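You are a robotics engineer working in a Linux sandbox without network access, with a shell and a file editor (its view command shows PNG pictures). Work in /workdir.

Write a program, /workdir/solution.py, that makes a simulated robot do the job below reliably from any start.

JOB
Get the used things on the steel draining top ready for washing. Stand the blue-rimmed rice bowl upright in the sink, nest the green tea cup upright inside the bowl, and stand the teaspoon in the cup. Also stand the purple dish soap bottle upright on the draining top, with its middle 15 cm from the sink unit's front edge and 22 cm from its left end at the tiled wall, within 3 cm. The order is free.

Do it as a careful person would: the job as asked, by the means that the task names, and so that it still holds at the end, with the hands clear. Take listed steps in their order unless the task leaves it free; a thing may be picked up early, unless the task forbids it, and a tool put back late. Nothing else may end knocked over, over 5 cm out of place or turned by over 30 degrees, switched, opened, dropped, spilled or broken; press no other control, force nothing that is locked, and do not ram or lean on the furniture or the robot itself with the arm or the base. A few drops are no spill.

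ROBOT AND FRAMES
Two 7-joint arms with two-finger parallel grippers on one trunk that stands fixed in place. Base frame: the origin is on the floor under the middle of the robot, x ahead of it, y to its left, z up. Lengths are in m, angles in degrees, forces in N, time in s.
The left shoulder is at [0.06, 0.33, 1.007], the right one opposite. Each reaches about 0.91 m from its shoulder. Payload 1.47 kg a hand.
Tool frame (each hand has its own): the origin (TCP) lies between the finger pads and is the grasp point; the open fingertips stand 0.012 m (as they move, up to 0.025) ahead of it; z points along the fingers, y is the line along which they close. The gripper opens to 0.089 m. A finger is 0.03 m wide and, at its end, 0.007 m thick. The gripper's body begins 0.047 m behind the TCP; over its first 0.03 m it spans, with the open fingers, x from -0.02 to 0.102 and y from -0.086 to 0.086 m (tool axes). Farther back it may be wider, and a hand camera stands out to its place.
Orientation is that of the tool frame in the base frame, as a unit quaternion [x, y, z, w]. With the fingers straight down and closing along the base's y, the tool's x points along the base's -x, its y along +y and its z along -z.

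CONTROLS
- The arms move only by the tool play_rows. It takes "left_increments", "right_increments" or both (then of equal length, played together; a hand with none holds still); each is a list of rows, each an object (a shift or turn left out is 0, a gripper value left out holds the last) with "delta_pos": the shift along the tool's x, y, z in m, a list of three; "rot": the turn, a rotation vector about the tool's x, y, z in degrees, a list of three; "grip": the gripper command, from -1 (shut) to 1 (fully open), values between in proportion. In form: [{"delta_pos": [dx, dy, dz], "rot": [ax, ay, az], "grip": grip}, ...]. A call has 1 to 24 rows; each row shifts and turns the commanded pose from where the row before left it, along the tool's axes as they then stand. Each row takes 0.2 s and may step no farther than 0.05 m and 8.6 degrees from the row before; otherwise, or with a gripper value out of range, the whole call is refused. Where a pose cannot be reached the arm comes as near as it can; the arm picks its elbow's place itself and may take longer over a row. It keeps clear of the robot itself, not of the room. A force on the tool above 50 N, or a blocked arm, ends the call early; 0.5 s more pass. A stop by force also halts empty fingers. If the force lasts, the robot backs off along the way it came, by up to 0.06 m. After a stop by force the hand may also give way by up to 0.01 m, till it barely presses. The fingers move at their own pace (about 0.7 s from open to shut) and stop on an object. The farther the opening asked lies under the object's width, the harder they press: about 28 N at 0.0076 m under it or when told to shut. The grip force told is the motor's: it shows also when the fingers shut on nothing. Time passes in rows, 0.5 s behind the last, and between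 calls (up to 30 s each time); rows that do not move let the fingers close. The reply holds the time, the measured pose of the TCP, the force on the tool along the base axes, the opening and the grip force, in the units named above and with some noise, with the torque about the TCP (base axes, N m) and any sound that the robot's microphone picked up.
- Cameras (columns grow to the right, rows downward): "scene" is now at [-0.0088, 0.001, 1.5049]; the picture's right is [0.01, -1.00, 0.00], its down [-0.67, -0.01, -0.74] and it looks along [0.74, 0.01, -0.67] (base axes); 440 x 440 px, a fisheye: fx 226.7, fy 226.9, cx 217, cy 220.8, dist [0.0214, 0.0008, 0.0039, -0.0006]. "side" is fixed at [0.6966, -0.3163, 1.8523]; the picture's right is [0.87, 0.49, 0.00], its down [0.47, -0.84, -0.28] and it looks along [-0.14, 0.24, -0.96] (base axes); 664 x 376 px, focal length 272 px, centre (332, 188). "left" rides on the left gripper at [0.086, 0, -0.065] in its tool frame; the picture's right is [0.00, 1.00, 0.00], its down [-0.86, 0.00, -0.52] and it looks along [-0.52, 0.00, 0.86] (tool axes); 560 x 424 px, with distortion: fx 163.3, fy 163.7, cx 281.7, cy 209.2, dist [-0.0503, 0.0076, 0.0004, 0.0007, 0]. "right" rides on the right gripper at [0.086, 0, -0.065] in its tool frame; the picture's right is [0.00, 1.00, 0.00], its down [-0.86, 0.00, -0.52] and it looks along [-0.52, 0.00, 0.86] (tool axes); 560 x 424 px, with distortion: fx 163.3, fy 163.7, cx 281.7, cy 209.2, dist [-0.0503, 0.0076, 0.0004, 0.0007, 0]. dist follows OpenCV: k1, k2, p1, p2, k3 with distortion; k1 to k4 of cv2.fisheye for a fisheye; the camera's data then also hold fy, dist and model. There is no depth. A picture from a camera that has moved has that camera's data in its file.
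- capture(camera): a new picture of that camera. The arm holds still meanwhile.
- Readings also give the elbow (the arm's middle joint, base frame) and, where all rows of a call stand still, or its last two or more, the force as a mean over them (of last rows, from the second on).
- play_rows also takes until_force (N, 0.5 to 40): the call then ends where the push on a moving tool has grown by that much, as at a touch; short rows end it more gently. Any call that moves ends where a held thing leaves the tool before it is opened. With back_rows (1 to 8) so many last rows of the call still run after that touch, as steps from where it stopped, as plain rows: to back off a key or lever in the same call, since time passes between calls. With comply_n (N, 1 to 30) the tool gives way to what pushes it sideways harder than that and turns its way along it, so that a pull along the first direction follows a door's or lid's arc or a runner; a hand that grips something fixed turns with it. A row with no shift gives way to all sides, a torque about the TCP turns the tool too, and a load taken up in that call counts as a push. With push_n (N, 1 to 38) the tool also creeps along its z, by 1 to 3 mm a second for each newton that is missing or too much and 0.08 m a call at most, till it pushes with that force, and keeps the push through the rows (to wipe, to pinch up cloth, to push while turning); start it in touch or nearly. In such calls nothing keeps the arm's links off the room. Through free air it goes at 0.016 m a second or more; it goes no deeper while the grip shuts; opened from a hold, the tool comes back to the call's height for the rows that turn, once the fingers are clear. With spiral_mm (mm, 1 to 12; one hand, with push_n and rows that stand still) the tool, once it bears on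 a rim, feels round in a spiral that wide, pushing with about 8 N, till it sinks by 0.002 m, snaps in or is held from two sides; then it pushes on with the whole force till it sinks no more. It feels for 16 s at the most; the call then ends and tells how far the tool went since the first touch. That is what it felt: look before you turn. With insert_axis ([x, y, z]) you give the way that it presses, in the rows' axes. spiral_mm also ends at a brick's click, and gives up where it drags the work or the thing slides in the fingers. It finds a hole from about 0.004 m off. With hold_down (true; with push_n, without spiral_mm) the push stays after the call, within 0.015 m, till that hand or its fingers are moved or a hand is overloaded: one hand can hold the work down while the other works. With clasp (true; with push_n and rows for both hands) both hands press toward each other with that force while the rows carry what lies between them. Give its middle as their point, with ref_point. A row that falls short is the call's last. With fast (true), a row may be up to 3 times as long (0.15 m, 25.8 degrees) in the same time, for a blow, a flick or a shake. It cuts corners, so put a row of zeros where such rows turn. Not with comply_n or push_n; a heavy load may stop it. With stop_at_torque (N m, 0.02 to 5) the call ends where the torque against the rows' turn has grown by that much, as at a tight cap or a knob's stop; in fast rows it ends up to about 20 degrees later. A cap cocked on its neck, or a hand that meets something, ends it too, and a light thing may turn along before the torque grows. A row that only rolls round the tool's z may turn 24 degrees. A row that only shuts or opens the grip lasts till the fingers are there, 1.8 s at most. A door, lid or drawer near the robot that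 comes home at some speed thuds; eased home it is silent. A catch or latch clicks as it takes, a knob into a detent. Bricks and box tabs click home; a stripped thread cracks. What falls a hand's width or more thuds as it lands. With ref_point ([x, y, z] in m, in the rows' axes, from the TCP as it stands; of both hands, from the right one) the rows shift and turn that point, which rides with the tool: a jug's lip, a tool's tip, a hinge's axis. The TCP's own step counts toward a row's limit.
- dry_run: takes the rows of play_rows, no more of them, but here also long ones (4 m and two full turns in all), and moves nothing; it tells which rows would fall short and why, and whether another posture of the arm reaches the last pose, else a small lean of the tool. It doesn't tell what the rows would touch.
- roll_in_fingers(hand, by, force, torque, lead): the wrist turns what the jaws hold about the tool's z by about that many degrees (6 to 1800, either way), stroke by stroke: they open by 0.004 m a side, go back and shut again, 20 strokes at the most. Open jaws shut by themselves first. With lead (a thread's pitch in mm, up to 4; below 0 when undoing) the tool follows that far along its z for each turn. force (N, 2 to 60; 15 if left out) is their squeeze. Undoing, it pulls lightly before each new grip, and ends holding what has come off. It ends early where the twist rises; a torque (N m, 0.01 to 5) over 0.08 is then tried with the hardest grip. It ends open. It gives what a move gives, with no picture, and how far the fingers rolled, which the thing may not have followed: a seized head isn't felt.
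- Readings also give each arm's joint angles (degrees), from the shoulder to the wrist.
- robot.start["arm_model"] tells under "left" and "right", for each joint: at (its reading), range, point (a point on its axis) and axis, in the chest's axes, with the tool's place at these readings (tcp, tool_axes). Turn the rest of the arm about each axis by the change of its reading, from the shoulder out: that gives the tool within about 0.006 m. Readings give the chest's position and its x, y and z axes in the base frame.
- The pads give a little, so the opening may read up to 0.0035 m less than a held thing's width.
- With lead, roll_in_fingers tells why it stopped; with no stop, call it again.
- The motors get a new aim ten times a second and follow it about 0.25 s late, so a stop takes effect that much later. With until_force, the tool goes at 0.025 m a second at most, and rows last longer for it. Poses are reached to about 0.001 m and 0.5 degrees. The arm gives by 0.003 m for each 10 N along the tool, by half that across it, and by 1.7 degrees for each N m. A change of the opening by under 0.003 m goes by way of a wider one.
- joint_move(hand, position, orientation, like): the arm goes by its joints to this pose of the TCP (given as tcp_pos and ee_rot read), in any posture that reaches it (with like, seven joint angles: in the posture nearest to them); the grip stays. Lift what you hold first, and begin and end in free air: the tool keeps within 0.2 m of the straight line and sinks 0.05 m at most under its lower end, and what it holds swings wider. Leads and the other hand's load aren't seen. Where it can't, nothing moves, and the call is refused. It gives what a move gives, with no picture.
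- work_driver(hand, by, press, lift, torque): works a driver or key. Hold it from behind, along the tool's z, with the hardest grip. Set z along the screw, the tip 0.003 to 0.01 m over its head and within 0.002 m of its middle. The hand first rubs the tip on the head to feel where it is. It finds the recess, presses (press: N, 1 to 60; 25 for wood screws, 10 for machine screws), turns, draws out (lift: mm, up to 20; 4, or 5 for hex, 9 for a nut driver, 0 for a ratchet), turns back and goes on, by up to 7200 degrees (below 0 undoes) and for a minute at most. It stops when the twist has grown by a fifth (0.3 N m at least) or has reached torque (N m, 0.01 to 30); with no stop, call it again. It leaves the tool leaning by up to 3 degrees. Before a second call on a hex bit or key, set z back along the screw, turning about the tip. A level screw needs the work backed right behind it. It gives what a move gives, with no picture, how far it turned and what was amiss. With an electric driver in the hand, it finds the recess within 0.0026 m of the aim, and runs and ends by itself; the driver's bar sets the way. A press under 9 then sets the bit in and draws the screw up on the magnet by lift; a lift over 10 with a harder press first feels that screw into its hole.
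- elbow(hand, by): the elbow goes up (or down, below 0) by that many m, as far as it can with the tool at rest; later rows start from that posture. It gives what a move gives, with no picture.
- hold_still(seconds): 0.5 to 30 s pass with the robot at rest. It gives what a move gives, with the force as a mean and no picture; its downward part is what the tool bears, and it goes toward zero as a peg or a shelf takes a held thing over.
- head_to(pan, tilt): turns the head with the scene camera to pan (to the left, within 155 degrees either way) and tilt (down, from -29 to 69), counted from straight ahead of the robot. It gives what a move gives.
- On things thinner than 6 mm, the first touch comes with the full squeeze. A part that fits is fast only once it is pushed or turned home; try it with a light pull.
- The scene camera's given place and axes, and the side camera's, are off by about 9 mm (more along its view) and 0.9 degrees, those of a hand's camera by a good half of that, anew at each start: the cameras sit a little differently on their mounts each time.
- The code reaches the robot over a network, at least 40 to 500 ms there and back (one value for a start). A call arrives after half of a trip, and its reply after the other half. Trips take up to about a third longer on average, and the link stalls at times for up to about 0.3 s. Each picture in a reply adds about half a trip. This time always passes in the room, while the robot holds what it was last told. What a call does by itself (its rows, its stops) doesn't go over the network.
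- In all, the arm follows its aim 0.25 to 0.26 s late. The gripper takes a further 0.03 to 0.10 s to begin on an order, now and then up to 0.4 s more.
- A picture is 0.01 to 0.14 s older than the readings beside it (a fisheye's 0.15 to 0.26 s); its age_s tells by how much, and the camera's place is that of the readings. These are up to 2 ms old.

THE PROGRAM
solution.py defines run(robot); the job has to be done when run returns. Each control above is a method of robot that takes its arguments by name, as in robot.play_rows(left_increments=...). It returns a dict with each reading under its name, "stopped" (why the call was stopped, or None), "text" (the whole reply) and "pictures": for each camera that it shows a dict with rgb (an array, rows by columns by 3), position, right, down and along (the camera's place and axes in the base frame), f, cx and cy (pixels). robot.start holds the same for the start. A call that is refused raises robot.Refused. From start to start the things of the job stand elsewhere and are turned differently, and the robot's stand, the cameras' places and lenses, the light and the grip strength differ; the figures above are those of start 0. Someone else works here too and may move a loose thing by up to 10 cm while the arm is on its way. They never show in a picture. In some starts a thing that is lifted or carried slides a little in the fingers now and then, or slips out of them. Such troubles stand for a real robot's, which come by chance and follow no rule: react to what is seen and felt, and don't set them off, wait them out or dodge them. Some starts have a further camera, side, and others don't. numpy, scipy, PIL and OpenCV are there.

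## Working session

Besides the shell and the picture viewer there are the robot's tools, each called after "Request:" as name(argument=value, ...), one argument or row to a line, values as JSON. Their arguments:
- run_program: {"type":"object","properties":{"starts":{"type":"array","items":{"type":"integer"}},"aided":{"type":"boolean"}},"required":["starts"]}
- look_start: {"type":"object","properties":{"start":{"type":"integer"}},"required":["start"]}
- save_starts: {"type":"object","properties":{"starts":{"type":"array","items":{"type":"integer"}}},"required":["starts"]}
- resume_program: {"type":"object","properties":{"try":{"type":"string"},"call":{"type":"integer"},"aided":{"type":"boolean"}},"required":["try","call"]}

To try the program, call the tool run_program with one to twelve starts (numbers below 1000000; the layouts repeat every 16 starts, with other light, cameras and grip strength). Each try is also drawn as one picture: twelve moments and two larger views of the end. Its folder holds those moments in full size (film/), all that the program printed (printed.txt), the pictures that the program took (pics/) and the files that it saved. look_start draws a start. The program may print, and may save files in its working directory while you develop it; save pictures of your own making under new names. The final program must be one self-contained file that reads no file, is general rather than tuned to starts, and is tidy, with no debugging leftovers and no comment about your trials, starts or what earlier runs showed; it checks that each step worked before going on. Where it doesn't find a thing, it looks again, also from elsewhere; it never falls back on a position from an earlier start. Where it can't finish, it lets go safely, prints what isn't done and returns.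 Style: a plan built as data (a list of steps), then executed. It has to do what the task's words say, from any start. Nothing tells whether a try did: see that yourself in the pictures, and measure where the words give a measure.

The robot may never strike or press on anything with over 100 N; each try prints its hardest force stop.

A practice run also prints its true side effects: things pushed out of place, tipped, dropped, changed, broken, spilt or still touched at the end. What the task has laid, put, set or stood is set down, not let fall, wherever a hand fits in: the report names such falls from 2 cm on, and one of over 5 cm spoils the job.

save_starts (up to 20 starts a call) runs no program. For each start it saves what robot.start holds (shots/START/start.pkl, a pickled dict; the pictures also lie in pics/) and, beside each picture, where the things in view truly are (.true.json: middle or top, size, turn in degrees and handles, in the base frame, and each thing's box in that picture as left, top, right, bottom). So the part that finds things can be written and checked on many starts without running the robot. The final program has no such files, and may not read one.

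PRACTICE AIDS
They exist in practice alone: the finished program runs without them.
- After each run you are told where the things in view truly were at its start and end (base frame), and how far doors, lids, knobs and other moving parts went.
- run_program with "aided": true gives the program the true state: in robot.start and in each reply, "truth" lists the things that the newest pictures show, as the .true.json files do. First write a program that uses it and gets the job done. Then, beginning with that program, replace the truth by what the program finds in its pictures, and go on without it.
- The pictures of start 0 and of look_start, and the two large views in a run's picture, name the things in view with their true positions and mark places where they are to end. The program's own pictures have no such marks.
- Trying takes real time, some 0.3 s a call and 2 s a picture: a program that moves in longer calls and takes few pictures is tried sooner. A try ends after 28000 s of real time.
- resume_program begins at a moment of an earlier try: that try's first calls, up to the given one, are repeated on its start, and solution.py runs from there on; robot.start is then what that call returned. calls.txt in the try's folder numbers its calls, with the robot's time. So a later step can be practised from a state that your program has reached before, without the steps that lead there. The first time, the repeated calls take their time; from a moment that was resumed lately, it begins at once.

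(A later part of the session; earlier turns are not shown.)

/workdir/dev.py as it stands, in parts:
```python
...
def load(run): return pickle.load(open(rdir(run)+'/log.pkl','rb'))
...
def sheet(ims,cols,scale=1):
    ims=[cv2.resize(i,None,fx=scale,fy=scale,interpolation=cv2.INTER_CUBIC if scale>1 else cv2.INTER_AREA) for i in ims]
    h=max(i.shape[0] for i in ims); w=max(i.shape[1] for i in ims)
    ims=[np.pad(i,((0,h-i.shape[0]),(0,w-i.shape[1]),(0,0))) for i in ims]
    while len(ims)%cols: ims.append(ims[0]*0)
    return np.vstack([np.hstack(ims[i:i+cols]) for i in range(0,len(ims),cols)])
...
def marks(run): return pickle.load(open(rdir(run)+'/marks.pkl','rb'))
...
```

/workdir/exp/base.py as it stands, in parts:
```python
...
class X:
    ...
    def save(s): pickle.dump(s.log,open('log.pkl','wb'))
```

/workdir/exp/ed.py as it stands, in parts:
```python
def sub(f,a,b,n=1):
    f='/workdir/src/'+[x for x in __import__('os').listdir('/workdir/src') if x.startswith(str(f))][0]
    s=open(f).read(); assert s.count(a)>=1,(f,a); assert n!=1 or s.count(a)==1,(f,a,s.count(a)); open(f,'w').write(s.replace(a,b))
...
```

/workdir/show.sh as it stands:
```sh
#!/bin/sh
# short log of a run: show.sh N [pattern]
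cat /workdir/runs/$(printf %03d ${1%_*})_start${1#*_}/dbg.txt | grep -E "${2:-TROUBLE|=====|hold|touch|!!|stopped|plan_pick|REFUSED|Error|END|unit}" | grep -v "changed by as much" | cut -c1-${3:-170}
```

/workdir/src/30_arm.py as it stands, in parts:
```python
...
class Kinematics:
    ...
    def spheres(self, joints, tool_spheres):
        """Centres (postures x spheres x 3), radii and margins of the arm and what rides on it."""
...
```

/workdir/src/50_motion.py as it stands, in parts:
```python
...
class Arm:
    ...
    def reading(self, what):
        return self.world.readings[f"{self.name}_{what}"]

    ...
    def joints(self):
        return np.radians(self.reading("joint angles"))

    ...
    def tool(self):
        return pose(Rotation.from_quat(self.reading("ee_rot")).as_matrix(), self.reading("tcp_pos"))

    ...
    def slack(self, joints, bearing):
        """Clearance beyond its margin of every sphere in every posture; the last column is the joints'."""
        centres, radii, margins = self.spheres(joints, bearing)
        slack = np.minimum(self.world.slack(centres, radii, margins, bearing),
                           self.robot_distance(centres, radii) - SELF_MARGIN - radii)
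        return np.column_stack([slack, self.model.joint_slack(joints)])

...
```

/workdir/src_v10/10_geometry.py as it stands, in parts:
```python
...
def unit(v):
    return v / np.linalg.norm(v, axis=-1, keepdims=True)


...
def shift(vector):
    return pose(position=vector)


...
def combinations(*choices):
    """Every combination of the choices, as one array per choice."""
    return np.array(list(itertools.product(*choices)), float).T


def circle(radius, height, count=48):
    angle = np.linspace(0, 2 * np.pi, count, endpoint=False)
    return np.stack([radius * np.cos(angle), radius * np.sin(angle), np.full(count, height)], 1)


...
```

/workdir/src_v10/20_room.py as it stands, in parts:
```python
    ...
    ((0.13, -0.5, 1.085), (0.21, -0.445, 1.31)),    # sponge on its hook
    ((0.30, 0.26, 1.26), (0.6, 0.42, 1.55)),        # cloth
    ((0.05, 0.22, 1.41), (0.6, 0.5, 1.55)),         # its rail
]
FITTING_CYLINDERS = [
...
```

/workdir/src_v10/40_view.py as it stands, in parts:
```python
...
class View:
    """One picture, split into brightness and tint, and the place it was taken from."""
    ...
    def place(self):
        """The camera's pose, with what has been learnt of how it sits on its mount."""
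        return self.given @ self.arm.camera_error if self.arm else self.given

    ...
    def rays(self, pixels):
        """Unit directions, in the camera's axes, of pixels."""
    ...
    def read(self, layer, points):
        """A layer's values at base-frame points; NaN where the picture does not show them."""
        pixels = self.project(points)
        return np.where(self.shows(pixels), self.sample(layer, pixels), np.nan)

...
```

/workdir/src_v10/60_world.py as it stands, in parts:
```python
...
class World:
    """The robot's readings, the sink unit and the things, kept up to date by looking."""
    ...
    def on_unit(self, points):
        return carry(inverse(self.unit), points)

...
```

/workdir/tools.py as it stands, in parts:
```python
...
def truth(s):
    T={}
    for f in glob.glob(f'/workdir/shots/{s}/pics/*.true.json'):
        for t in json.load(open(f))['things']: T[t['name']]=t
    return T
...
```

```bash
cd /workdir && cat dev.py exp/offline.py exp/drag1.py; ls runs | tail -12; ./show.sh 14_51; cat runs/014_start51/printed.txt | head -30
```

```text
import sys,glob,pickle,json,time
import numpy as np
np.set_printoptions(precision=4,suppress=True,linewidth=200)
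for f in sorted(glob.glob('/workdir/src/*.py')): exec(compile(open(f).read(),f,'exec'))
from tools import start,truth,save,project as proj0
def rdir(run): a,b=str(run).split('_') if '_' in str(run) else (run,'*'); return glob.glob(f'/workdir/runs/{int(a):03d}_start{b}')[0]
def load(run): return pickle.load(open(rdir(run)+'/log.pkl','rb'))
def captures(L):
    st=dict(L[0][2]); out=[]
    for i,(n,k,o) in enumerate(L[1:],1):
        if n=='capture': out.append(dict(i=i,cam=k['camera'],pic=o['pictures'][k['camera']],st=dict(st),truth=o.get('truth')))
        elif n!='dry_run': st.update(o)
    return out
def sheet(ims,cols,scale=1):
    ims=[cv2.resize(i,None,fx=scale,fy=scale,interpolation=cv2.INTER_CUBIC if scale>1 else cv2.INTER_AREA) for i in ims]
    h=max(i.shape[0] for i in ims); w=max(i.shape[1] for i in ims)
    ims=[np.pad(i,((0,h-i.shape[0]),(0,w-i.shape[1]),(0,0))) for i in ims]
    while len(ims)%cols: ims.append(ims[0]*0)
    return np.vstack([np.hstack(ims[i:i+cols]) for i in range(0,len(ims),cols)])
class FA:
    def __init__(s,n): s.name=n; s.camera_error=np.eye(4)
    def reading(s,w): return s.st[f'{s.name}_{w}']
    tool=Arm.tool
def views_of(run,cal=None):
    C=captures(load(run)); A={n:FA(n) for n in ('left','right')}; V=[]
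    if cal:
        for n,e in pickle.load(open(cal,'rb')).items(): A[n].camera_error=e
    for c in C:
        a=A.get(c['cam'])
        if c['cam']=='side': continue
        if a: a.st=c['st']
        V.append(View(c['pic'],a)); V[-1].rgb=c['pic']['rgb']; V[-1].c=c
    return V
def draw3(v,im,P,col,s=1,closed=False,off=(0,0)):
    P=np.asarray(P,float)
    if closed: P=np.vstack([P,P[:1]])
    P=np.vstack([np.linspace(a,b,12 if len(P)<12 else 2) for a,b in zip(P,P[1:])])
    p=v.project(P); ok=((p>-30)&(p<v.size+30)).all(1); p=np.rint((p-off+.5)*s-.5).astype(int)
    for a,b,o,q in zip(p,p[1:],ok,ok[1:]):
        if o and q: cv2.line(im,tuple(map(int,a)),tuple(map(int,b)),col,1,cv2.LINE_AA)
def draw_box(v,im,lo,hi,U,col,s=1):
    c=carry(U,combinations(*zip(lo,hi)).T)
    for a in range(8):
        for b in (1,2,4):
            if not a&b: draw3(v,im,c[[a,a|b]],col,s)
def draw_cyl(v,im,a,b,r,U,col,s=1):
    a,b=carry(U,[a,b]); z=unit(b-a); x=unit(np.cross(z,(a+b)/2-v.place[:3,3])); R=np.transpose([x,np.cross(z,x),z])
    for e in (a,b): draw3(v,im,circle(r,0,24)@R.T+e,col,s,True)
    for sg in (-1,1): draw3(v,im,[a+sg*r*x,b+sg*r*x],col,s)
def triangulate(V,obs):
    A=[];b=[]
    for k,u,w in obs:
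        P=V[k].place; d=P[:3,:3]@V[k].rays([[u,w]])[0]; M=np.eye(3)-np.outer(d,d); A.append(M); b.append(M@P[:3,3])
    x=np.linalg.lstsq(np.vstack(A),np.concatenate(b),rcond=None)[0]
    return x,np.abs(np.vstack(A)@x-np.concatenate(b)).max()
def marks(run): return pickle.load(open(rdir(run)+'/marks.pkl','rb'))
def shots(run):
    """call index -> view (with camera error, unit and believed poses after studying it)"""
    M={m[0]:m for m in marks(run)}; out={}; last=M[min(M)]
    for v in views_of(run):
        i=v.c['i']; m=M.get(i) or M[min(k for k in M if k>=i)]
        if v.arm:
            a=FA(v.arm.name); a.camera_error=m[3][a.name]; a.st=v.c['st']; v.arm=a
        v.unit,v.poses=m[1],m[2]; t=v.c['truth'] or []
        v.truth={x['name']:x for x in (t['things'] if isinstance(t,dict) else t)}; out[i]=v
    return out
TH={t.name:t for t in (rice_bowl(),tea_cup(),soap_bottle(),teaspoon())}
def outline(v,im,th,P,col,s=1,off=(0,0)):
    if th.name=='spoon':
        for k in range(4): draw3(v,im,carry(P,SPOON_EDGE[12*k:12*k+12]),col,s,False,off)
    else:
        c,_=silhouette(carry(inverse(v.place)@P,th.look.hull)); draw3(v,im,carry(v.place,c),col,s,True,off)
def crop(v,centre,half=70,s=3,poses=None,gain=1.3):
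    p=np.rint(v.project(np.asarray(centre,float))).astype(int); p=np.clip(p,half,v.size-half); o=p-half
    im=cv2.resize(np.clip(v.rgb[o[1]:o[1]+2*half,o[0]:o[0]+2*half]*gain,0,255).astype(np.uint8),None,fx=s,fy=s,interpolation=cv2.INTER_CUBIC)
    for n,P in (poses or {}).items():
        if P is not None: outline(v,im,TH[n],P,(255,255,0),s,o)
    cv2.putText(im,str(v.c['i']),(4,16),0,.55,(255,80,80),2)
    return im
# offline planning check with true poses and a kinematic stand-in
exec(open('/workdir/dev.py').read())
NAMES={'bowl':'used rice bowl','cup':'tea cup','spoon':'teaspoon','bottle':'dish soap bottle'}
class R:
    class Refused(Exception): pass
    def __init__(s,n): s.start=start(n)
def setq(w,a,q):
    T=a.model.forward(q[None])[0]; w.readings.update({a.name+'_joint angles':np.degrees(q),a.name+'_tcp_pos':T[:3,3],a.name+'_ee_rot':Rotation.from_matrix(T[:3,:3]).as_quat()}); a.aim=T
def mk(s):
    w=World(R(s)); T=truth(s); w.unit=shift([T['sink bowl']['top'][0]-.245,0,0]); w.surveyed=True
    for n,t in w.things.items(): t.pose=shift(T[NAMES[n]]['centre'][:2]+[.8])@turn(UP,T[NAMES[n]]['yaw'])
    for a in w.arms.values():
        def jm(q,a=a): setq(w,a,q); w.moves+=1; return True
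        a.joint_move=jm
    w.moves=0
    return w
def desc(T): return 'h%4d tilt%3d'%(heading_of(T[:3,0]),180-tilt_of(T))
def sim(s,steps=PLAN):
    w=mk(s)
    for st in steps:
        th=w.things[st.thing]
        for k in range(5):
            t=time.time(); a=arms_for(w,th,0)[0]; park(w.other_arm(a)); P=st.places(w); plan=plan_pick(a,th,P); tag=''
            if plan.cost>AWKWARD:
                P2=spots_on_top(w,th); p2=plan_pick(a,th,P2); print(s,th.name,'direct %.2f aside %.2f'%(plan.cost,p2.cost))
                if p2.cost+1+k/3<plan.cost: P,plan,tag=P2,p2,'STAGED'
            if plan.cost>CRAMPED and th.lies_flat:
                G=presses(th); pr=approaches(a,th,G,60); tools=th.pose@np.array([g.tool for g in G]); done=False
                for mv in roomier_shifts(w,th):
                    for way in copy.copy(pr).leg(mv@tools,Bearing(0,NO_LOAD,th,[SURFACE])):
                        print(s,th.name,'DRAW',mv[:2,3],'cost %.2f %.2f'%(G[way.index].cost,way.cost),desc(tools[way.index]),'%.0fs'%(time.time()-t)); th.pose=mv@th.pose; done=True; break
                    if done: break
                if done: continue
            if plan.grip is None: print(s,th.name,'NO PLAN %.0fs'%(time.time()-t)); th.pose=st.places(w).poses[0]; break
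            g,q,_=plan; w.readings[a.name+'_opening']=g.open; w.moves=0; a.travel(q)
            c=Rehearsal.going_on(a,q,np.zeros(1)).leg((th.pose@g.tool)[None],Bearing(g.open,touching=[SURFACE,th.name])).leg((shift(FIRST_LIFT*UP)@th.pose@g.tool)[None],Bearing(g.width,NO_LOAD,th,[SURFACE])).best('x')
            r=plan_route(a,c.end,th,g.in_hand,g,P)
            print(s,th.name,tag,'grip %.2f w%.3f'%(g.cost,g.width),desc(th.pose@g.tool),'all %.2f'%plan.cost,np.degrees(c.end).round().astype(int).tolist(),'->',desc(r.down),'route %.2f lift %.2f'%(r.cost,r.stops[1][2,3]-(th.pose@g.tool)[2,3]),'jm',w.moves,'%.0fs'%(time.time()-t),flush=True)
            th.pose=r.down@g.in_hand
            re=Rehearsal.going_on(a,c.end,np.zeros(1))
            q=c.end
            for T in (*r.stops,r.down,r.down@shift(-STANDOFF*UP)):
                o=a.model.forward(q[None])[0]
                for u in np.linspace(0,1,20): q=a.model.approach(q[None],blend(o,T,u)[None])[0]
            setq(w,a,q)
            if not tag: break
if __name__=='__main__':
    for s in map(int,sys.argv[1:]):
        try: sim(s)
        except Trouble as e: print(s,'TROUBLE',e)

def _restore(world, unit_pose, poses, errors):
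    world.unit, world.surveyed = np.array(unit_pose), True
    for n,P in poses.items(): world.things[n].pose=np.array(P); world.things[n].doubt=0.004
    for n,E in errors.items(): world.arms[n].camera_error=np.array(E); world.arms[n].empty_views=[0]*3
def _main(robot):
    robot.start=dict(_START,**robot.start); robot.start['pictures']={}
    World.view_from0=World.view_from
    w=World.__new__(World)
    w.robot,w.readings=robot,dict(robot.start); w.random=np.random.default_rng(0)
    w.things={t.name:t for t in (rice_bowl(), tea_cup(), soap_bottle(), teaspoon())}
    w.bowl,w.cup,w.bottle,w.spoon=w.things.values(); w.arms={n:Arm(w,n) for n in ('left','right')}; w.just_seen=set()
    _restore(w,*_STATE)
    return w
012_start47
013_start32
014_start37
014_start38
014_start44
014_start46
014_start48
014_start51
014_start57
014_start58
014_start61
014_start63
[  0    0.0] unit [0.247, -0.001, 0.0] h0 t0 yaw 0.40 0.63 0.6s
[  4    7.5] unit [0.247, -0.001, 0.0] h0 t0 yaw 0.40 0.63 0.6s
[  8   16.6] unit [0.247, -0.0007, 0.0] h0 t0 yaw 0.40 0.62 0.5s
[ 12   25.0] unit [0.247, -0.0007, 0.0] h0 t0 yaw 0.40 0.62 0.5s
[ 16   33.9] END
survey: no clear way for the left arm
survey: no clear way for the left arm
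survey: no clear way for the left arm
survey: no clear way for the left arm
Not done: stand the bowl in the sink
Not done: nest the cup in the bowl
Not done: stand the spoon in the cup
Not done: stand the soap on the draining top
```

```bash
cd /workdir && ls runs/014_start51 runs/014_start51/pics | head -40; cat > /tmp/a1.py <<'E'
exec(open('/workdir/exp/offline.py').read().split("if __name__")[0])
for run in ('14_51','14_46'):
    L=load(run)
    class R2:
        class Refused(Exception): pass
        start=L[0][2]
    w=World(R2()); w.unit=marks(run)[-1][1] if marks(run) and marks(run)[-1][1] is not None else shift([.247,0,0])
    print(run,w.unit[:3,3])
    for a in w.arms.values():
        print(a.name,a.tool[:3,3],np.degrees(a.joints),a.reading('elbow'))
        s=a.slack(a.joints[None],a.bearing)[0]; c,r,m=a.spheres(a.joints[None],a.bearing)
        for k in np.flatnonzero(s[:-1]<0.0): print('  ',k,w.on_unit(c[0,k]),r[k],round(s[k],3))
E
python /tmp/a1.py
```

```text
runs/014_start51:
calls.txt
dbg.txt
film
film.png
log.pkl
marks.pkl
pics
printed.txt
solution.py

runs/014_start51/pics:
000_left.json
000_left.png
000_right.json
000_right.png
000_scene.json
000_scene.png
000_side.json
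000_side.png
003_right.json
003_right.png
009_right.json
009_right.png
014_right.json
014_right.png
019_right.json
019_right.png
14_51 [ 0.247  -0.0007  0.    ]
left [0.356  0.2955 1.1876] [-63.  -44.1  35.5 105.4  25.6 110.9 153.8] [0.0067, 0.1623, 1.2486]
   14 [0.0179 0.3148 1.4344] 0.05 -0.05
   15 [0.0346 0.2806 1.4344] 0.046 -0.063
   16 [0.0512 0.2464 1.4344] 0.047 -0.08
   17 [0.0837 0.271  1.4298] 0.046 -0.098
   18 [0.1117 0.2957 1.4268] 0.05 -0.099
   19 [0.1117 0.2957 1.3848] 0.044 -0.051
   20 [0.1116 0.2957 1.3498] 0.05 -0.022
right [ 0.4605 -0.0455  1.1148] [  27.3    3.5    8.5   88.5   -0.5   88.  -144.2] [0.1169, -0.2939, 1.2958]
14_46 [0.345 0.001 0.   ]
left [0.3465 0.3071 1.1951] [-57.5 -41.8  31.8 105.3  22.  110.4 155.3] [-0.0069, 0.1798, 1.2567]
   17 [-0.0271  0.2821  1.4378] 0.046 -0.001
   18 [0.0014 0.3062 1.4349] 0.05 -0.033
   19 [0.0015 0.3062 1.3929] 0.044 -0.025
   20 [0.0015 0.3062 1.3579] 0.05 -0.011
right [ 0.3808 -0.0913  1.1848] [  41.1  -10.8   -3.7   92.4   -0.7   98.4 -142.7] [0.0583, -0.3357, 1.3044]
```

View /workdir/runs/014_start51/film.png

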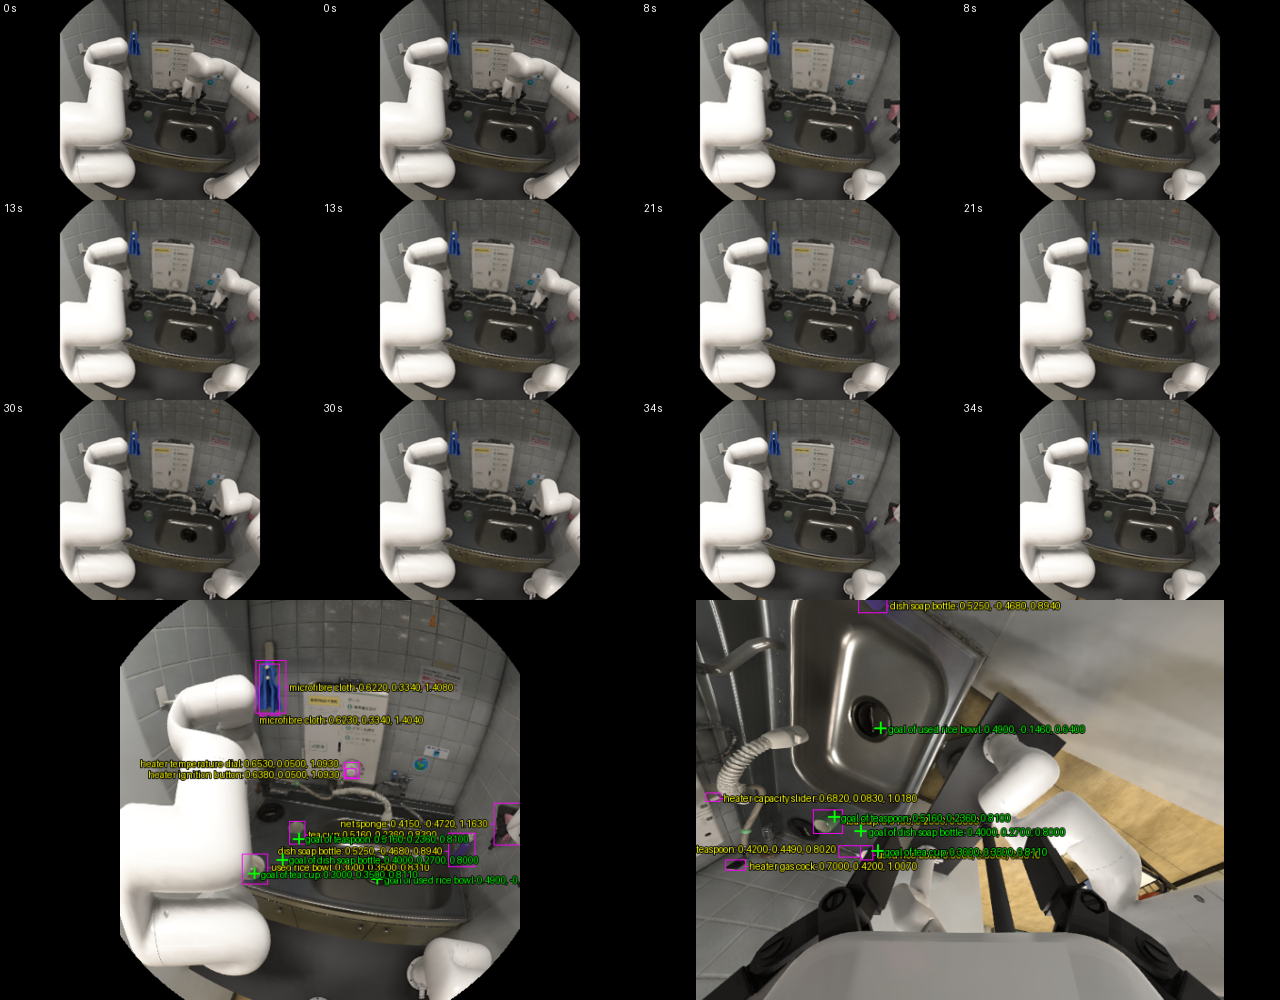

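```bash
cd /workdir && ls shots; python - <<'E'
import json,glob
for f in sorted(glob.glob('/workdir/shots/3/pics/*.true.json')+glob.glob('/workdir/shots/3/*.true.json')):
    d=json.load(open(f)); print(f)
    for t in (d['things'] if isinstance(d,dict) else d):
        if any(k in t['name'] for k in ('rail','cloth','towel','rack')): print('  ',t)
E
```

```text
0
1
10
1000
1001
11
12
13
14
15
16
17
18
19
2
20
21
22
23
24
25
26
27
28
29
3
30
31
4
5
5002
6
7
70003
8
9
/workdir/shots/3/pics/000_left.true.json
/workdir/shots/3/pics/000_right.true.json
/workdir/shots/3/pics/000_scene.true.json
/workdir/shots/3/pics/000_side.true.json
```

```bash
cd /workdir && cat tools.py; python - <<'E'
import json,glob
seen=set()
for f in sorted(glob.glob('/workdir/shots/*/pics/*.true.json')):
    d=json.load(open(f))
    T=d['things'] if isinstance(d,dict) else d
    for t in T:
        if any(k in t['name'] for k in ('rail','cloth','towel','rack')):
            key=(t['name'],str(t.get('centre')),str(t.get('top')))
            if key not in seen: seen.add(key); print(f.split('/')[3],f.split('/')[-1],t)
E
grep -l "rail" runs/*/printed.txt | head
```

```text
import json,glob,pickle,numpy as np
def truth(s):
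    T={}
    for f in glob.glob(f'/workdir/shots/{s}/pics/*.true.json'):
        for t in json.load(open(f))['things']: T[t['name']]=t
    return T
def start(s): return pickle.load(open(f'/workdir/shots/{s}/start.pkl','rb'))
import cv2
from scipy.spatial.transform import Rotation as Rot
np.set_printoptions(precision=4,suppress=True,linewidth=200)
def camR(p):
    R=np.array([p['right'],p['down'],p['along']],float).T
    U,_,V=np.linalg.svd(R); return U@V
def project(p,P):
    Q=(np.asarray(P,float)-np.array(p['position']))@camR(p)
    x,y,z=Q[...,0],Q[...,1],Q[...,2]
    d=p.get('dist'); fy=p.get('fy',p['f'])
    if p.get('model')=='fisheye':
        r=np.hypot(x,y)+1e-12; t=np.arctan2(r,z); td=t*(1+d[0]*t**2+d[1]*t**4+d[2]*t**6+d[3]*t**8)
        u,v=x/r*td,y/r*td
    else:
        z=np.maximum(z,1e-4); u,v=x/z,y/z
        if d is not None:
            r2=u*u+v*v; k=1+d[0]*r2+d[1]*r2**2+d[4]*r2**3
            u,v=u*k+2*d[2]*u*v+d[3]*(r2+2*u*u), v*k+d[2]*(r2+2*v*v)+2*d[3]*u*v
    return np.stack([p['f']*u+p['cx'],fy*v+p['cy']],-1)
def rectify(p,x0,x1,y0,y1,z,res):
    xs=np.arange(x1,x0,-res); ys=np.arange(y1,y0,-res)
    X,Y=np.meshgrid(xs,ys,indexing='ij')
    uv=project(p,np.stack([X,Y,np.full_like(X,z)],-1)).astype(np.float32)
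    return cv2.remap(p['rgb'],uv[...,0],uv[...,1],cv2.INTER_CUBIC)
def grid(im,x1,y1,res,step=0.1):
    im=im.copy(); H,W=im.shape[:2]
    for x in np.arange(np.floor(x1/step)*step,x1-H*res,-step):
        r=int(round((x1-x)/res)); im[r,::4]=(255,255,0); cv2.putText(im,f'{x:.2f}',(0,r-2),0,0.4,(255,255,0),1)
    for y in np.arange(np.floor(y1/step)*step,y1-W*res,-step):
        c=int(round((y1-y)/res)); im[::4,c]=(255,255,0); cv2.putText(im,f'{y:.2f}',(c+2,12),0,0.4,(255,255,0),1)
    return im
def save(n,im): cv2.imwrite(f'/workdir/pics/{n}.png',im[:,:,::-1] if im.ndim==3 else im)
1 000_left.true.json {'name': 'microfibre cloth', 'centre': [0.723, 0.334, 1.404], 'corners': [[0.799, 0.362, 1.466], [0.793, 0.376, 1.447], [0.644, 0.318, 1.341], [0.657, 0.292, 1.399]], 'top_z': 1.476, 'own_corners': [[0.651, 0.297, 1.324], [0.791, 0.356, 1.332], [0.79, 0.372, 1.337], [0.644, 0.318, 1.341]], 'lies_open': 0.09}
1 000_left.true.json {'name': 'microfibre cloth', 'centre': [0.722, 0.334, 1.408], 'corners': [[0.804, 0.357, 1.453], [0.797, 0.379, 1.462], [0.644, 0.338, 1.34], [0.666, 0.275, 1.338]], 'top_z': 1.479, 'own_corners': [[0.666, 0.276, 1.33], [0.79, 0.352, 1.329], [0.78, 0.376, 1.332], [0.644, 0.338, 1.34]], 'lies_open': 0.15}
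1001 000_left.true.json {'name': 'lower rail arm', 'centre': [0.757, 0.35, 1.44], 'handles': [[0.642, 0.297, 1.44]], 'moves': 'turns', 'axis': [0.0, 0.0, 1.0], 'pivot': [0.874, 0.403, 1.47], 'now': 0.0, 'shut_open': [0.0, 50.0]}
12 000_left.true.json {'name': 'microfibre cloth', 'centre': [0.673, 0.334, 1.404], 'corners': [[0.749, 0.362, 1.466], [0.743, 0.376, 1.447], [0.594, 0.318, 1.341], [0.607, 0.292, 1.399]], 'top_z': 1.476, 'own_corners': [[0.601, 0.297, 1.324], [0.741, 0.356, 1.332], [0.74, 0.372, 1.337], [0.594, 0.318, 1.341]], 'lies_open': 0.09}
12 000_left.true.json {'name': 'microfibre cloth', 'centre': [0.672, 0.334, 1.408], 'corners': [[0.754, 0.357, 1.453], [0.747, 0.379, 1.462], [0.594, 0.338, 1.34], [0.616, 0.275, 1.338]], 'top_z': 1.479, 'own_corners': [[0.616, 0.276, 1.33], [0.74, 0.352, 1.329], [0.73, 0.376, 1.332], [0.594, 0.338, 1.34]], 'lies_open': 0.15}
15 000_left.true.json {'name': 'lower rail arm', 'centre': [0.707, 0.35, 1.44], 'handles': [[0.592, 0.297, 1.44]], 'moves': 'turns', 'axis': [0.0, 0.0, 1.0], 'pivot': [0.824, 0.403, 1.47], 'now': 0.0, 'shut_open': [0.0, 50.0]}
19 000_left.true.json {'name': 'microfibre cloth', 'centre': [0.623, 0.334, 1.404], 'corners': [[0.699, 0.362, 1.466], [0.693, 0.376, 1.447], [0.544, 0.318, 1.341], [0.557, 0.292, 1.399]], 'top_z': 1.476, 'own_corners': [[0.551, 0.297, 1.324], [0.691, 0.356, 1.332], [0.69, 0.372, 1.337], [0.544, 0.318, 1.341]], 'lies_open': 0.09}
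70003 000_left.true.json {'name': 'microfibre cloth', 'centre': [0.622, 0.334, 1.408], 'corners': [[0.704, 0.357, 1.453], [0.697, 0.379, 1.462], [0.544, 0.338, 1.34], [0.566, 0.275, 1.338]], 'top_z': 1.479, 'own_corners': [[0.566, 0.276, 1.33], [0.69, 0.352, 1.329], [0.68, 0.376, 1.332], [0.544, 0.338, 1.34]], 'lies_open': 0.15}
```

```bash
cd /workdir && cat > /tmp/a2.py <<'E'
exec(open('/workdir/dev.py').read())
ims=[]
for s,cam in ((1001,'left'),(15,'left'),(1,'left'),(1001,'scene'),(15,'scene'),(3,'scene'),(1001,'side'),(15,'side'),(3,'side'),(0,'side')):
    S=start(s); p=S['pictures'].get(cam)
    if p is None: print(s,cam,'none'); continue
    T=truth(s); ux=T['sink bowl']['top'][0]-.245; print(s,cam,ux,np.round(p['position'],3))
    im=np.clip(p['rgb']*1.3,0,255).astype(np.uint8).copy()
    q=proj0(p,np.array([[ux+.247,.297,1.44],[ux+.479,.403,1.47],[ux+.479,.403,1.44]]))
    for u in q: cv2.circle(im,tuple(np.rint(np.clip(u,-999,999)).astype(int)),3,(255,0,0),1)
    ims.append(im)
save('t',sheet(ims,3))
E
python /tmp/a2.py
```

```text
1001 left 0.345 [0.403 0.342 1.205]
15 left 0.29500000000000004 [0.309 0.29  1.228]
1 left 0.345 [0.317 0.279 1.202]
1001 scene 0.345 [-0.002 -0.001  1.521]
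15 scene 0.29500000000000004 [-0.022  0.001  1.486]
3 scene 0.245 [-0.043 -0.012  1.468]
1001 side 0.345 [ 0.776 -0.294  1.859]
15 side 0.29500000000000004 [-0.054  0.325  1.736]
3 side 0.245 [ 0.666 -0.028  1.857]
0 side 0.345 [ 0.697 -0.316  1.852]
```

View /workdir/pics/t.png

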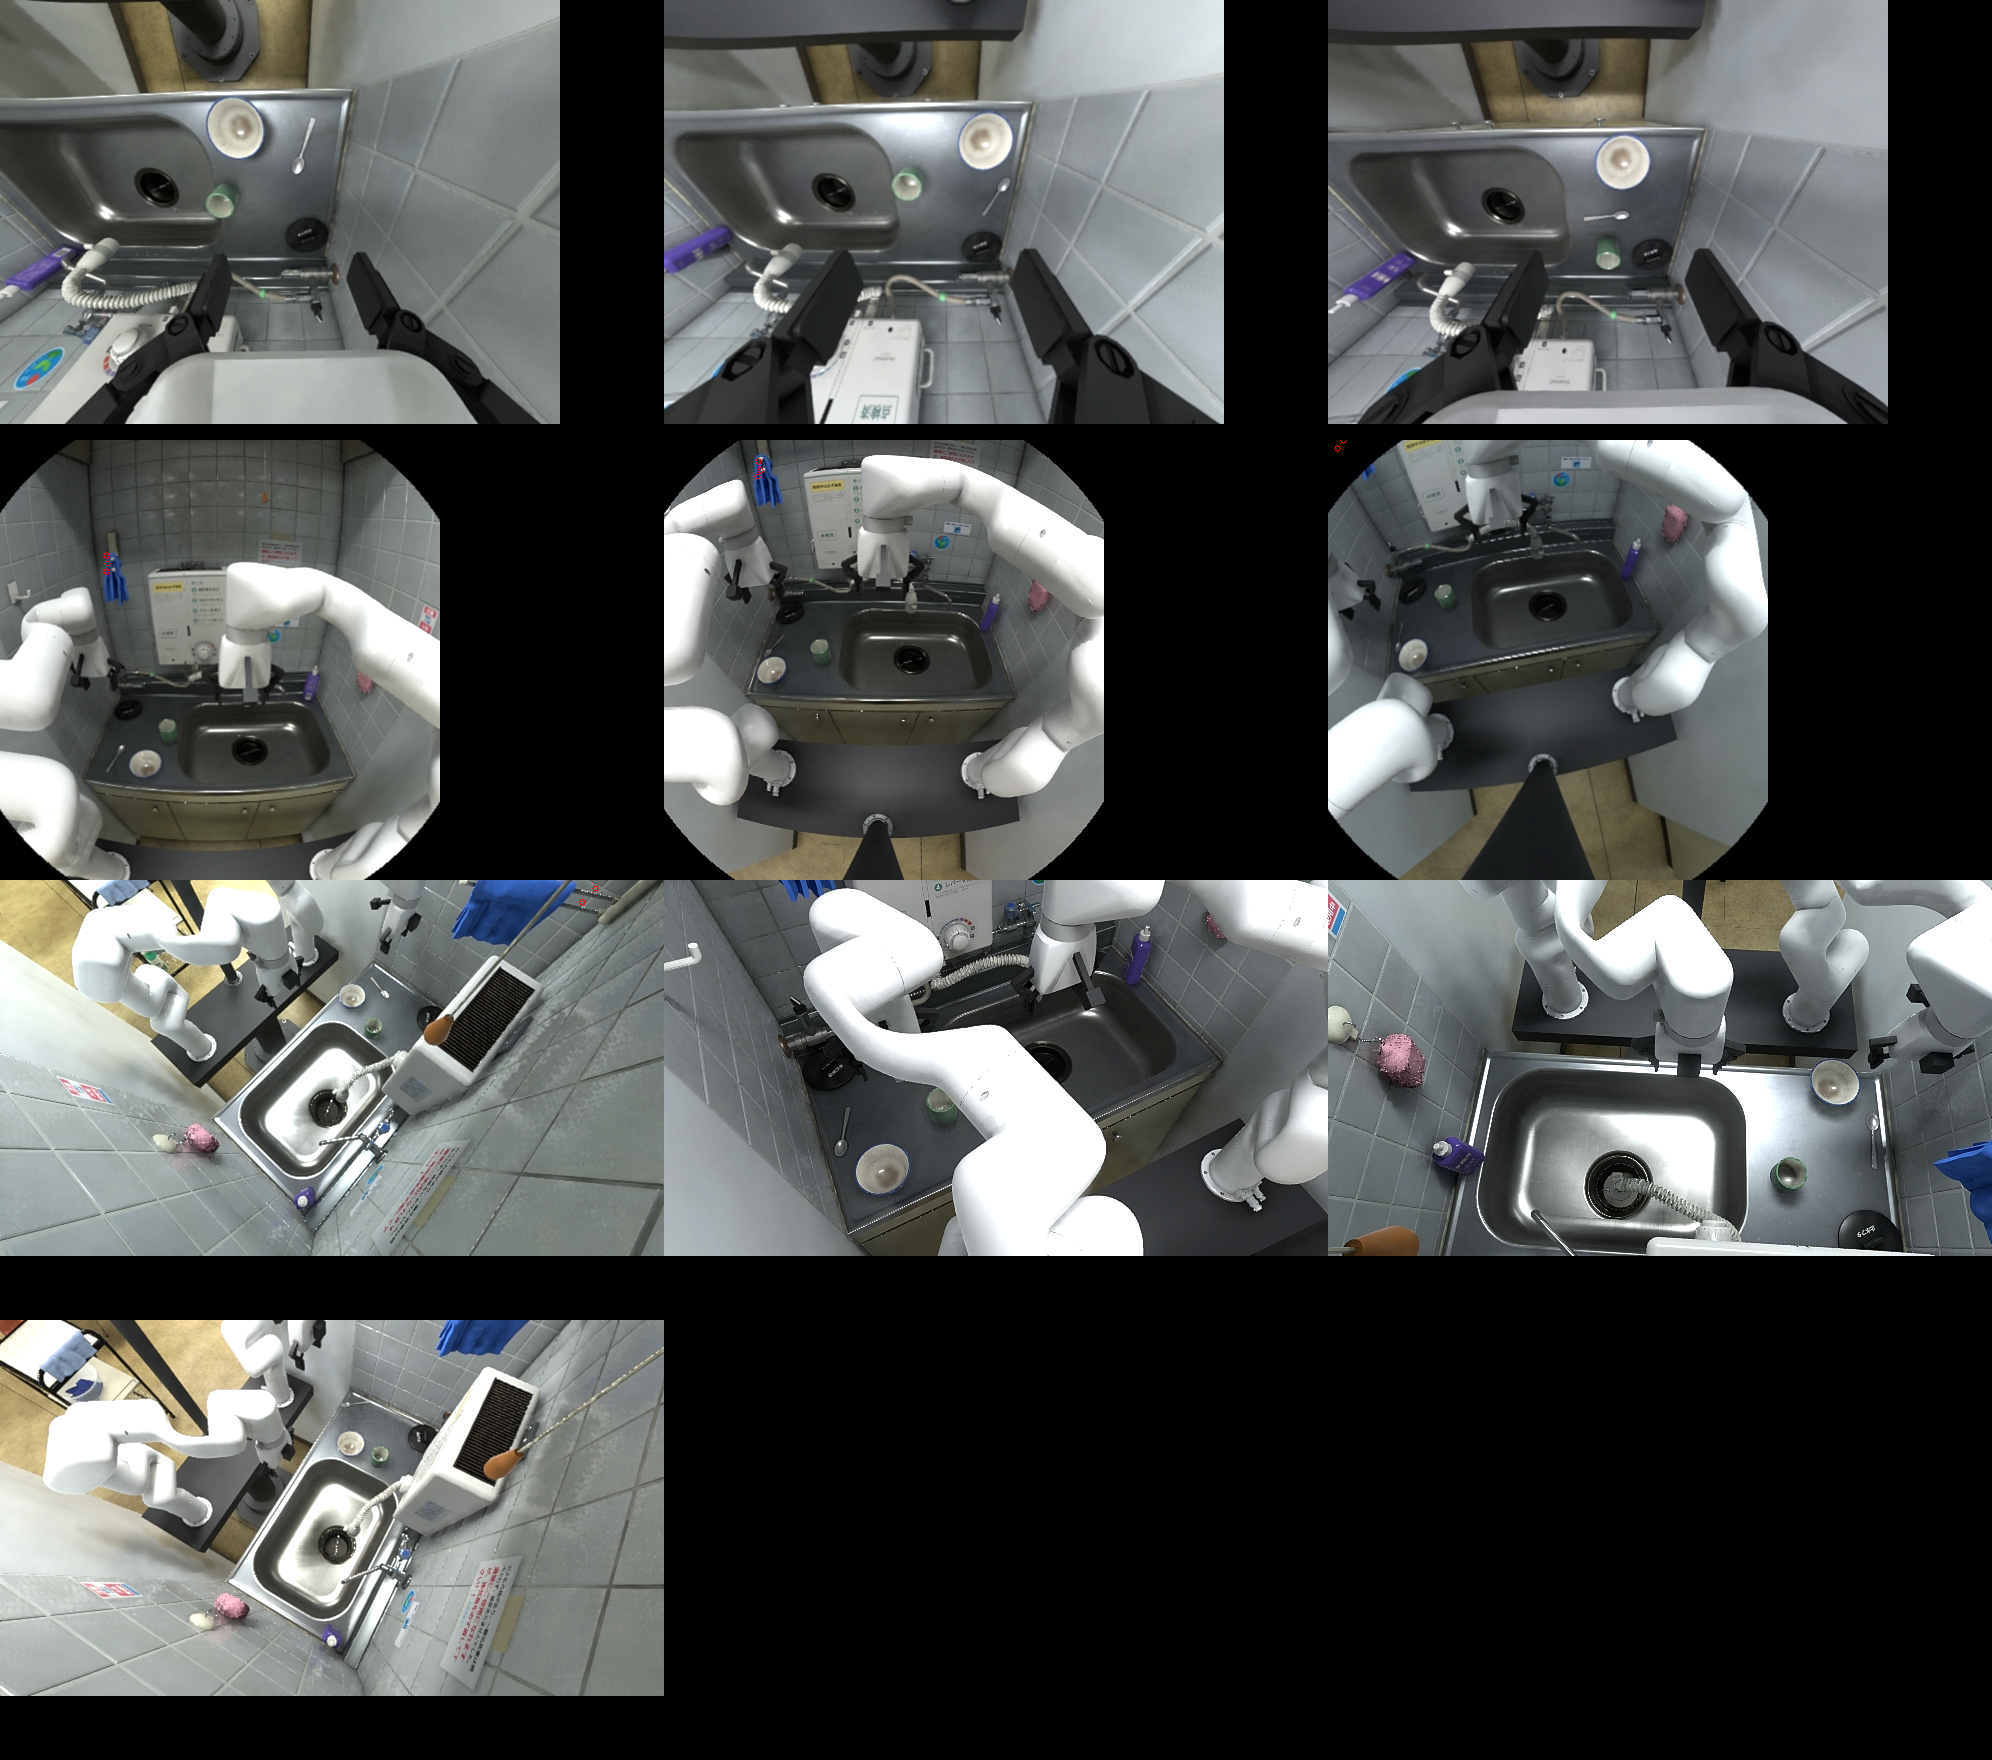

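```bash
cd /workdir && cat > /tmp/a3.py <<'E'
exec(open('/workdir/dev.py').read())
import os
ims=[]
HK=[((0.13,0.44,1.385),(0.21,0.5,1.47))]
for s in sorted(map(int,os.listdir('shots'))):
    S=start(s); T=truth(s); ux=T['sink bowl']['top'][0]-.245
    for cam in ('scene','side'):
        p=S['pictures'].get(cam)
        if p is None: continue
        c=proj0(p,np.array([ux+.17,.48,1.43])); H,W=p['rgb'].shape[:2]
        if not(5<c[0]<W-5 and 10<c[1]<H-10): continue
        if cam=='scene' and np.hypot(c[0]-220,c[1]-220)>245: continue
        h=45; o=np.clip(np.rint(c).astype(int),h,[W-h,H-h])-h
        im=cv2.resize(np.clip(p['rgb'][o[1]:o[1]+2*h,o[0]:o[0]+2*h]*1.3,0,255).astype(np.uint8),None,fx=3,fy=3,interpolation=cv2.INTER_CUBIC)
        for lo,hi in HK:
            cs=combinations(*zip(lo,hi)).T+[ux,0,0]; q=np.rint((proj0(p,cs)-o+.5)*3).astype(int)
            for a in range(8):
                for b in (1,2,4):
                    if not a&b: cv2.line(im,tuple(map(int,q[a])),tuple(map(int,q[a|b])),(255,255,0),1)
        cv2.putText(im,f'{s} {cam} {o}',(4,16),0,.5,(255,80,80),2); ims.append(im)
print(len(ims)); save('t',sheet(ims[:20],5))
E
python /tmp/a3.py
```

```text
20
```

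View /workdir/pics/t.png

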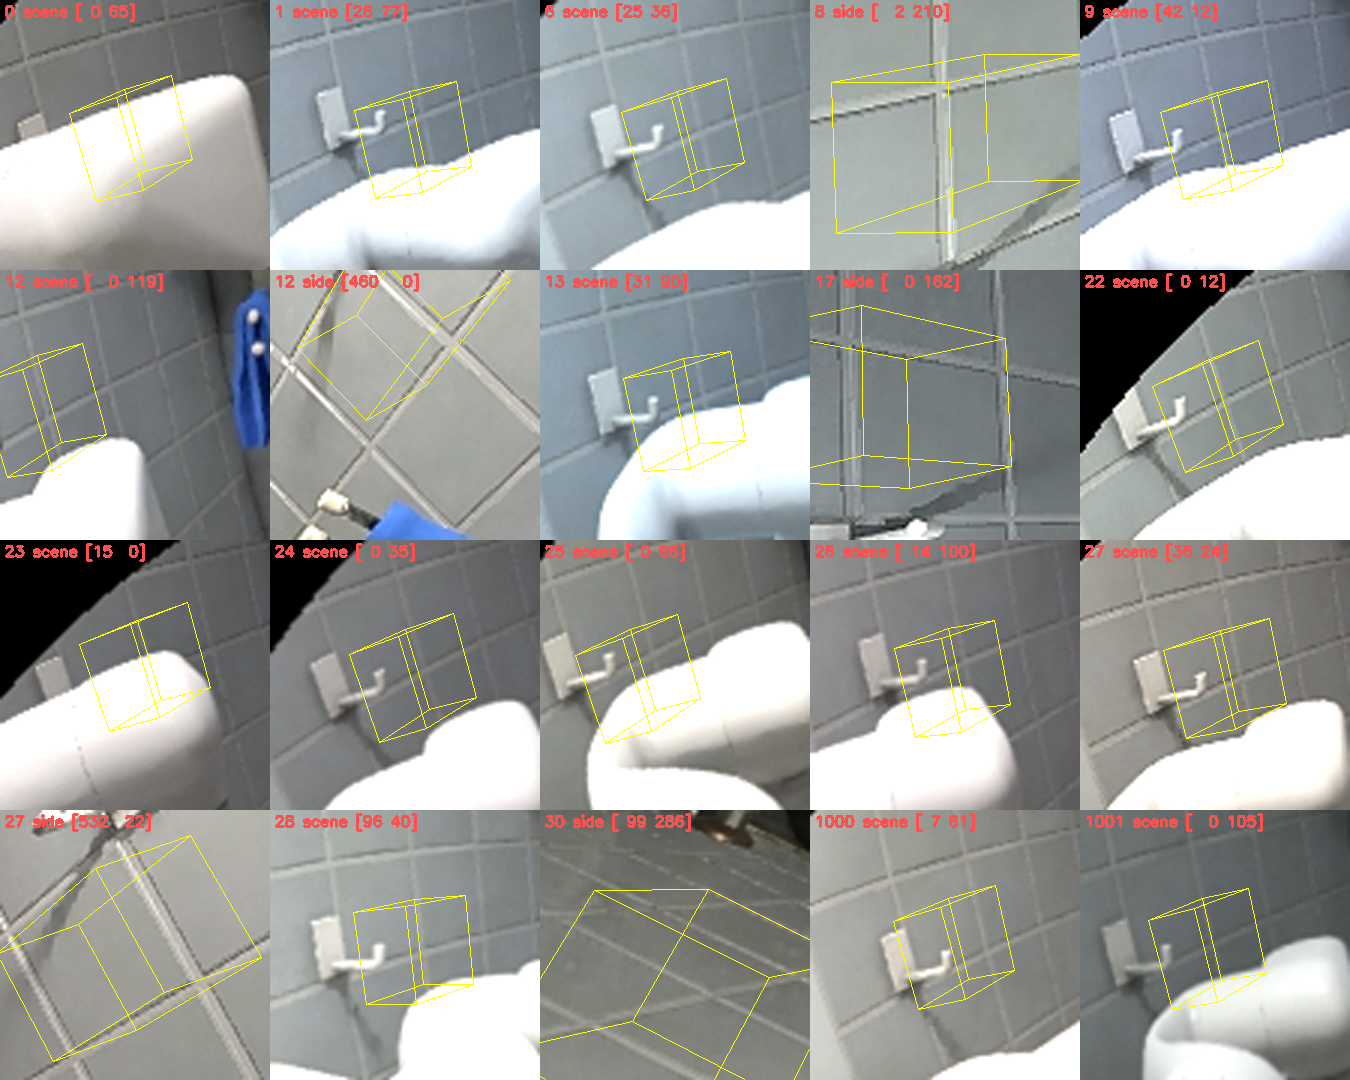

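```bash
cd /workdir && cat > /tmp/a4.py <<'E'
exec(open('/workdir/dev.py').read())
obs={1:((26,77),[(46,92),(68,90),(56,152),(110,112)]),6:((25,36),[(50,110),(73,106),(64,172),(118,127)]),28:((96,40),[(40,110),(67,107),(50,168),(109,135)]),26:((14,100),[(48,96),(72,94),(62,157),(112,120)]),1001:((0,105),[(22,112),(44,110),(34,174),(85,134)])}
for s,(o,P) in obs.items():
    S=start(s); T=truth(s); ux=T['sink bowl']['top'][0]-.245; v=View(S['pictures']['scene'])
    out=[]
    for k,p in enumerate(P):
        d=v.place[:3,:3]@v.rays([np.array(p)/3-.5+o])[0]; c=v.place[:3,3]
        x=c+d*(.5-c[1])/d[1] if k<3 else c+d*(out[0][0]/2+out[1][0]/2+ux-c[0])/d[0]
        out.append(x-[ux,0,0])
    print(s,ux,np.round(out,3).tolist())
import os
for s in sorted(map(int,os.listdir('shots'))):
    T=truth(s); ux=T['sink bowl']['top'][0]-.245
    for n,t in T.items():
        if 'rail' in n: print(s,n,np.array(t['handles'][0])-[ux,0,0],np.array(t['pivot'])-[ux,0,0])
print(sorted({n for s in os.listdir('shots') for n in truth(s)}))
E
python /tmp/a4.py
```

```text
1 0.345 [[0.089, 0.5, 1.497], [0.115, 0.5, 1.492], [0.084, 0.5, 1.444], [0.102, 0.442, 1.466]]
6 0.345 [[0.095, 0.5, 1.482], [0.122, 0.5, 1.478], [0.091, 0.5, 1.427], [0.108, 0.442, 1.45]]
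28 0.29500000000000004 [[0.081, 0.5, 1.472], [0.111, 0.5, 1.469], [0.082, 0.5, 1.422], [0.096, 0.441, 1.444]]
26 0.345 [[0.09, 0.5, 1.491], [0.119, 0.5, 1.486], [0.09, 0.5, 1.437], [0.104, 0.443, 1.458]]
1001 0.345 [[0.076, 0.5, 1.484], [0.101, 0.5, 1.478], [0.071, 0.5, 1.431], [0.089, 0.443, 1.452]]
15 lower rail arm [0.297 0.297 1.44 ] [0.529 0.403 1.47 ]
29 lower rail arm [0.297 0.297 1.44 ] [0.529 0.403 1.47 ]
1001 lower rail arm [0.297 0.297 1.44 ] [0.529 0.403 1.47 ]
['cold tap handle', 'cold tap spout', 'dish soap bottle', 'drain lid', 'draining top', 'heater battery drawer', 'heater capacity slider', 'heater gas cock', 'heater ignition button', 'heater outlet hose', 'heater outlet lever', 'heater temperature dial', 'heater water valve', 'lower rail arm', 'microfibre cloth', 'net sponge', 'sink bowl', 'spare gas cock', 'tea cup', 'teaspoon', 'used rice bowl']
```

```bash
cd /workdir && cat exp/ed.py && cp -r src src_v11 && python - <<'E'
exec(open('/workdir/exp/ed.py').read())
sub(20,'''    ((0.30, 0.26, 1.26), (0.6, 0.42, 1.55)),        # cloth
    ((0.05, 0.22, 1.41), (0.6, 0.5, 1.55)),         # its rail
''','''    ((0.28, 0.26, 1.28), (0.6, 0.45, 1.60)),        # cloths on their rail
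    ((0.07, 0.435, 1.415), (0.125, 0.5, 1.50)),     # empty hook
''')
E
```

```text
def sub(f,a,b,n=1):
    f='/workdir/src/'+[x for x in __import__('os').listdir('/workdir/src') if x.startswith(str(f))][0]
    s=open(f).read(); assert s.count(a)>=1,(f,a); assert n!=1 or s.count(a)==1,(f,a,s.count(a)); open(f,'w').write(s.replace(a,b))
def between(f,a,b,new):
    """replace from the start of a up to (not including) b"""
    f='/workdir/src/'+[x for x in __import__('os').listdir('/workdir/src') if x.startswith(str(f))][0]
    s=open(f).read(); i=s.index(a); j=len(s) if b is None else s.index(b,i+1); open(f,'w').write(s[:i]+new+s[j:])
```

Request:
save_starts(
  starts=[100,101,102,103,104,105,106,107,108,109,110,111,112,113,114,115,116,117,118,119],
)

```text
shots/100: start.pkl, pics/000_scene.true.json, pics/000_right.true.json, pics/000_left.true.json, pics/000_side.true.json
shots/101: start.pkl, pics/000_scene.true.json, pics/000_right.true.json, pics/000_left.true.json, pics/000_side.true.json
shots/102: start.pkl, pics/000_scene.true.json, pics/000_right.true.json, pics/000_left.true.json, pics/000_side.true.json
shots/103: start.pkl, pics/000_scene.true.json, pics/000_right.true.json, pics/000_left.true.json, pics/000_side.true.json
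shots/104: start.pkl, pics/000_scene.true.json, pics/000_right.true.json, pics/000_left.true.json, pics/000_side.true.json
shots/105: start.pkl, pics/000_scene.true.json, pics/000_right.true.json, pics/000_left.true.json, pics/000_side.true.json
shots/106: start.pkl, pics/000_scene.true.json, pics/000_right.true.json, pics/000_left.true.json, pics/000_side.true.json
shots/107: start.pkl, pics/000_scene.true.json, pics/000_right.true.json, pics/000_left.true.json, pics/000_side.true.json
shots/108: start.pkl, pics/000_scene.true.json, pics/000_right.true.json, pics/000_left.true.json, pics/000_side.true.json
shots/109: start.pkl, pics/000_scene.true.json, pics/000_right.true.json, pics/000_left.true.json, pics/000_side.true.json
shots/110: start.pkl, pics/000_scene.true.json, pics/000_right.true.json, pics/000_left.true.json, pics/000_side.true.json
shots/111: start.pkl, pics/000_scene.true.json, pics/000_right.true.json, pics/000_left.true.json, pics/000_side.true.json
shots/112: start.pkl, pics/000_scene.true.json, pics/000_right.true.json, pics/000_left.true.json, pics/000_side.true.json
shots/113: start.pkl, pics/000_scene.true.json, pics/000_right.true.json, pics/000_left.true.json, pics/000_side.true.json
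shots/114: start.pkl, pics/000_scene.true.json, pics/000_right.true.json, pics/000_left.true.json, pics/000_side.true.json
shots/115: start.pkl, pics/000_scene.true.json, pics/000_right.true.json, pics/000_left.true.json, pics/000_side.true.json
shots/116: start.pkl, pics/000_scene.true.json, pics/000_right.true.json, pics/000_left.true.json, pics/000_side.true.json
shots/117: start.pkl, pics/000_scene.true.json, pics/000_right.true.json, pics/000_left.true.json, pics/000_side.true.json
shots/118: start.pkl, pics/000_scene.true.json, pics/000_right.true.json, pics/000_left.true.json, pics/000_side.true.json
shots/119: start.pkl, pics/000_scene.true.json, pics/000_right.true.json, pics/000_left.true.json, pics/000_side.true.json
```

```bash
cd /workdir && grep -n "hook\|rail" src/20_room.py; ls shots | wc -l; ls -d src_v*
```

```text
16:    ((0.13, -0.5, 1.085), (0.21, -0.445, 1.31)),    # sponge on its hook
17:    ((0.28, 0.26, 1.28), (0.6, 0.45, 1.60)),        # cloths on their rail
18:    ((0.07, 0.435, 1.415), (0.125, 0.5, 1.50)),     # empty hook
56
src_v10
src_v11
src_v8
src_v9
```

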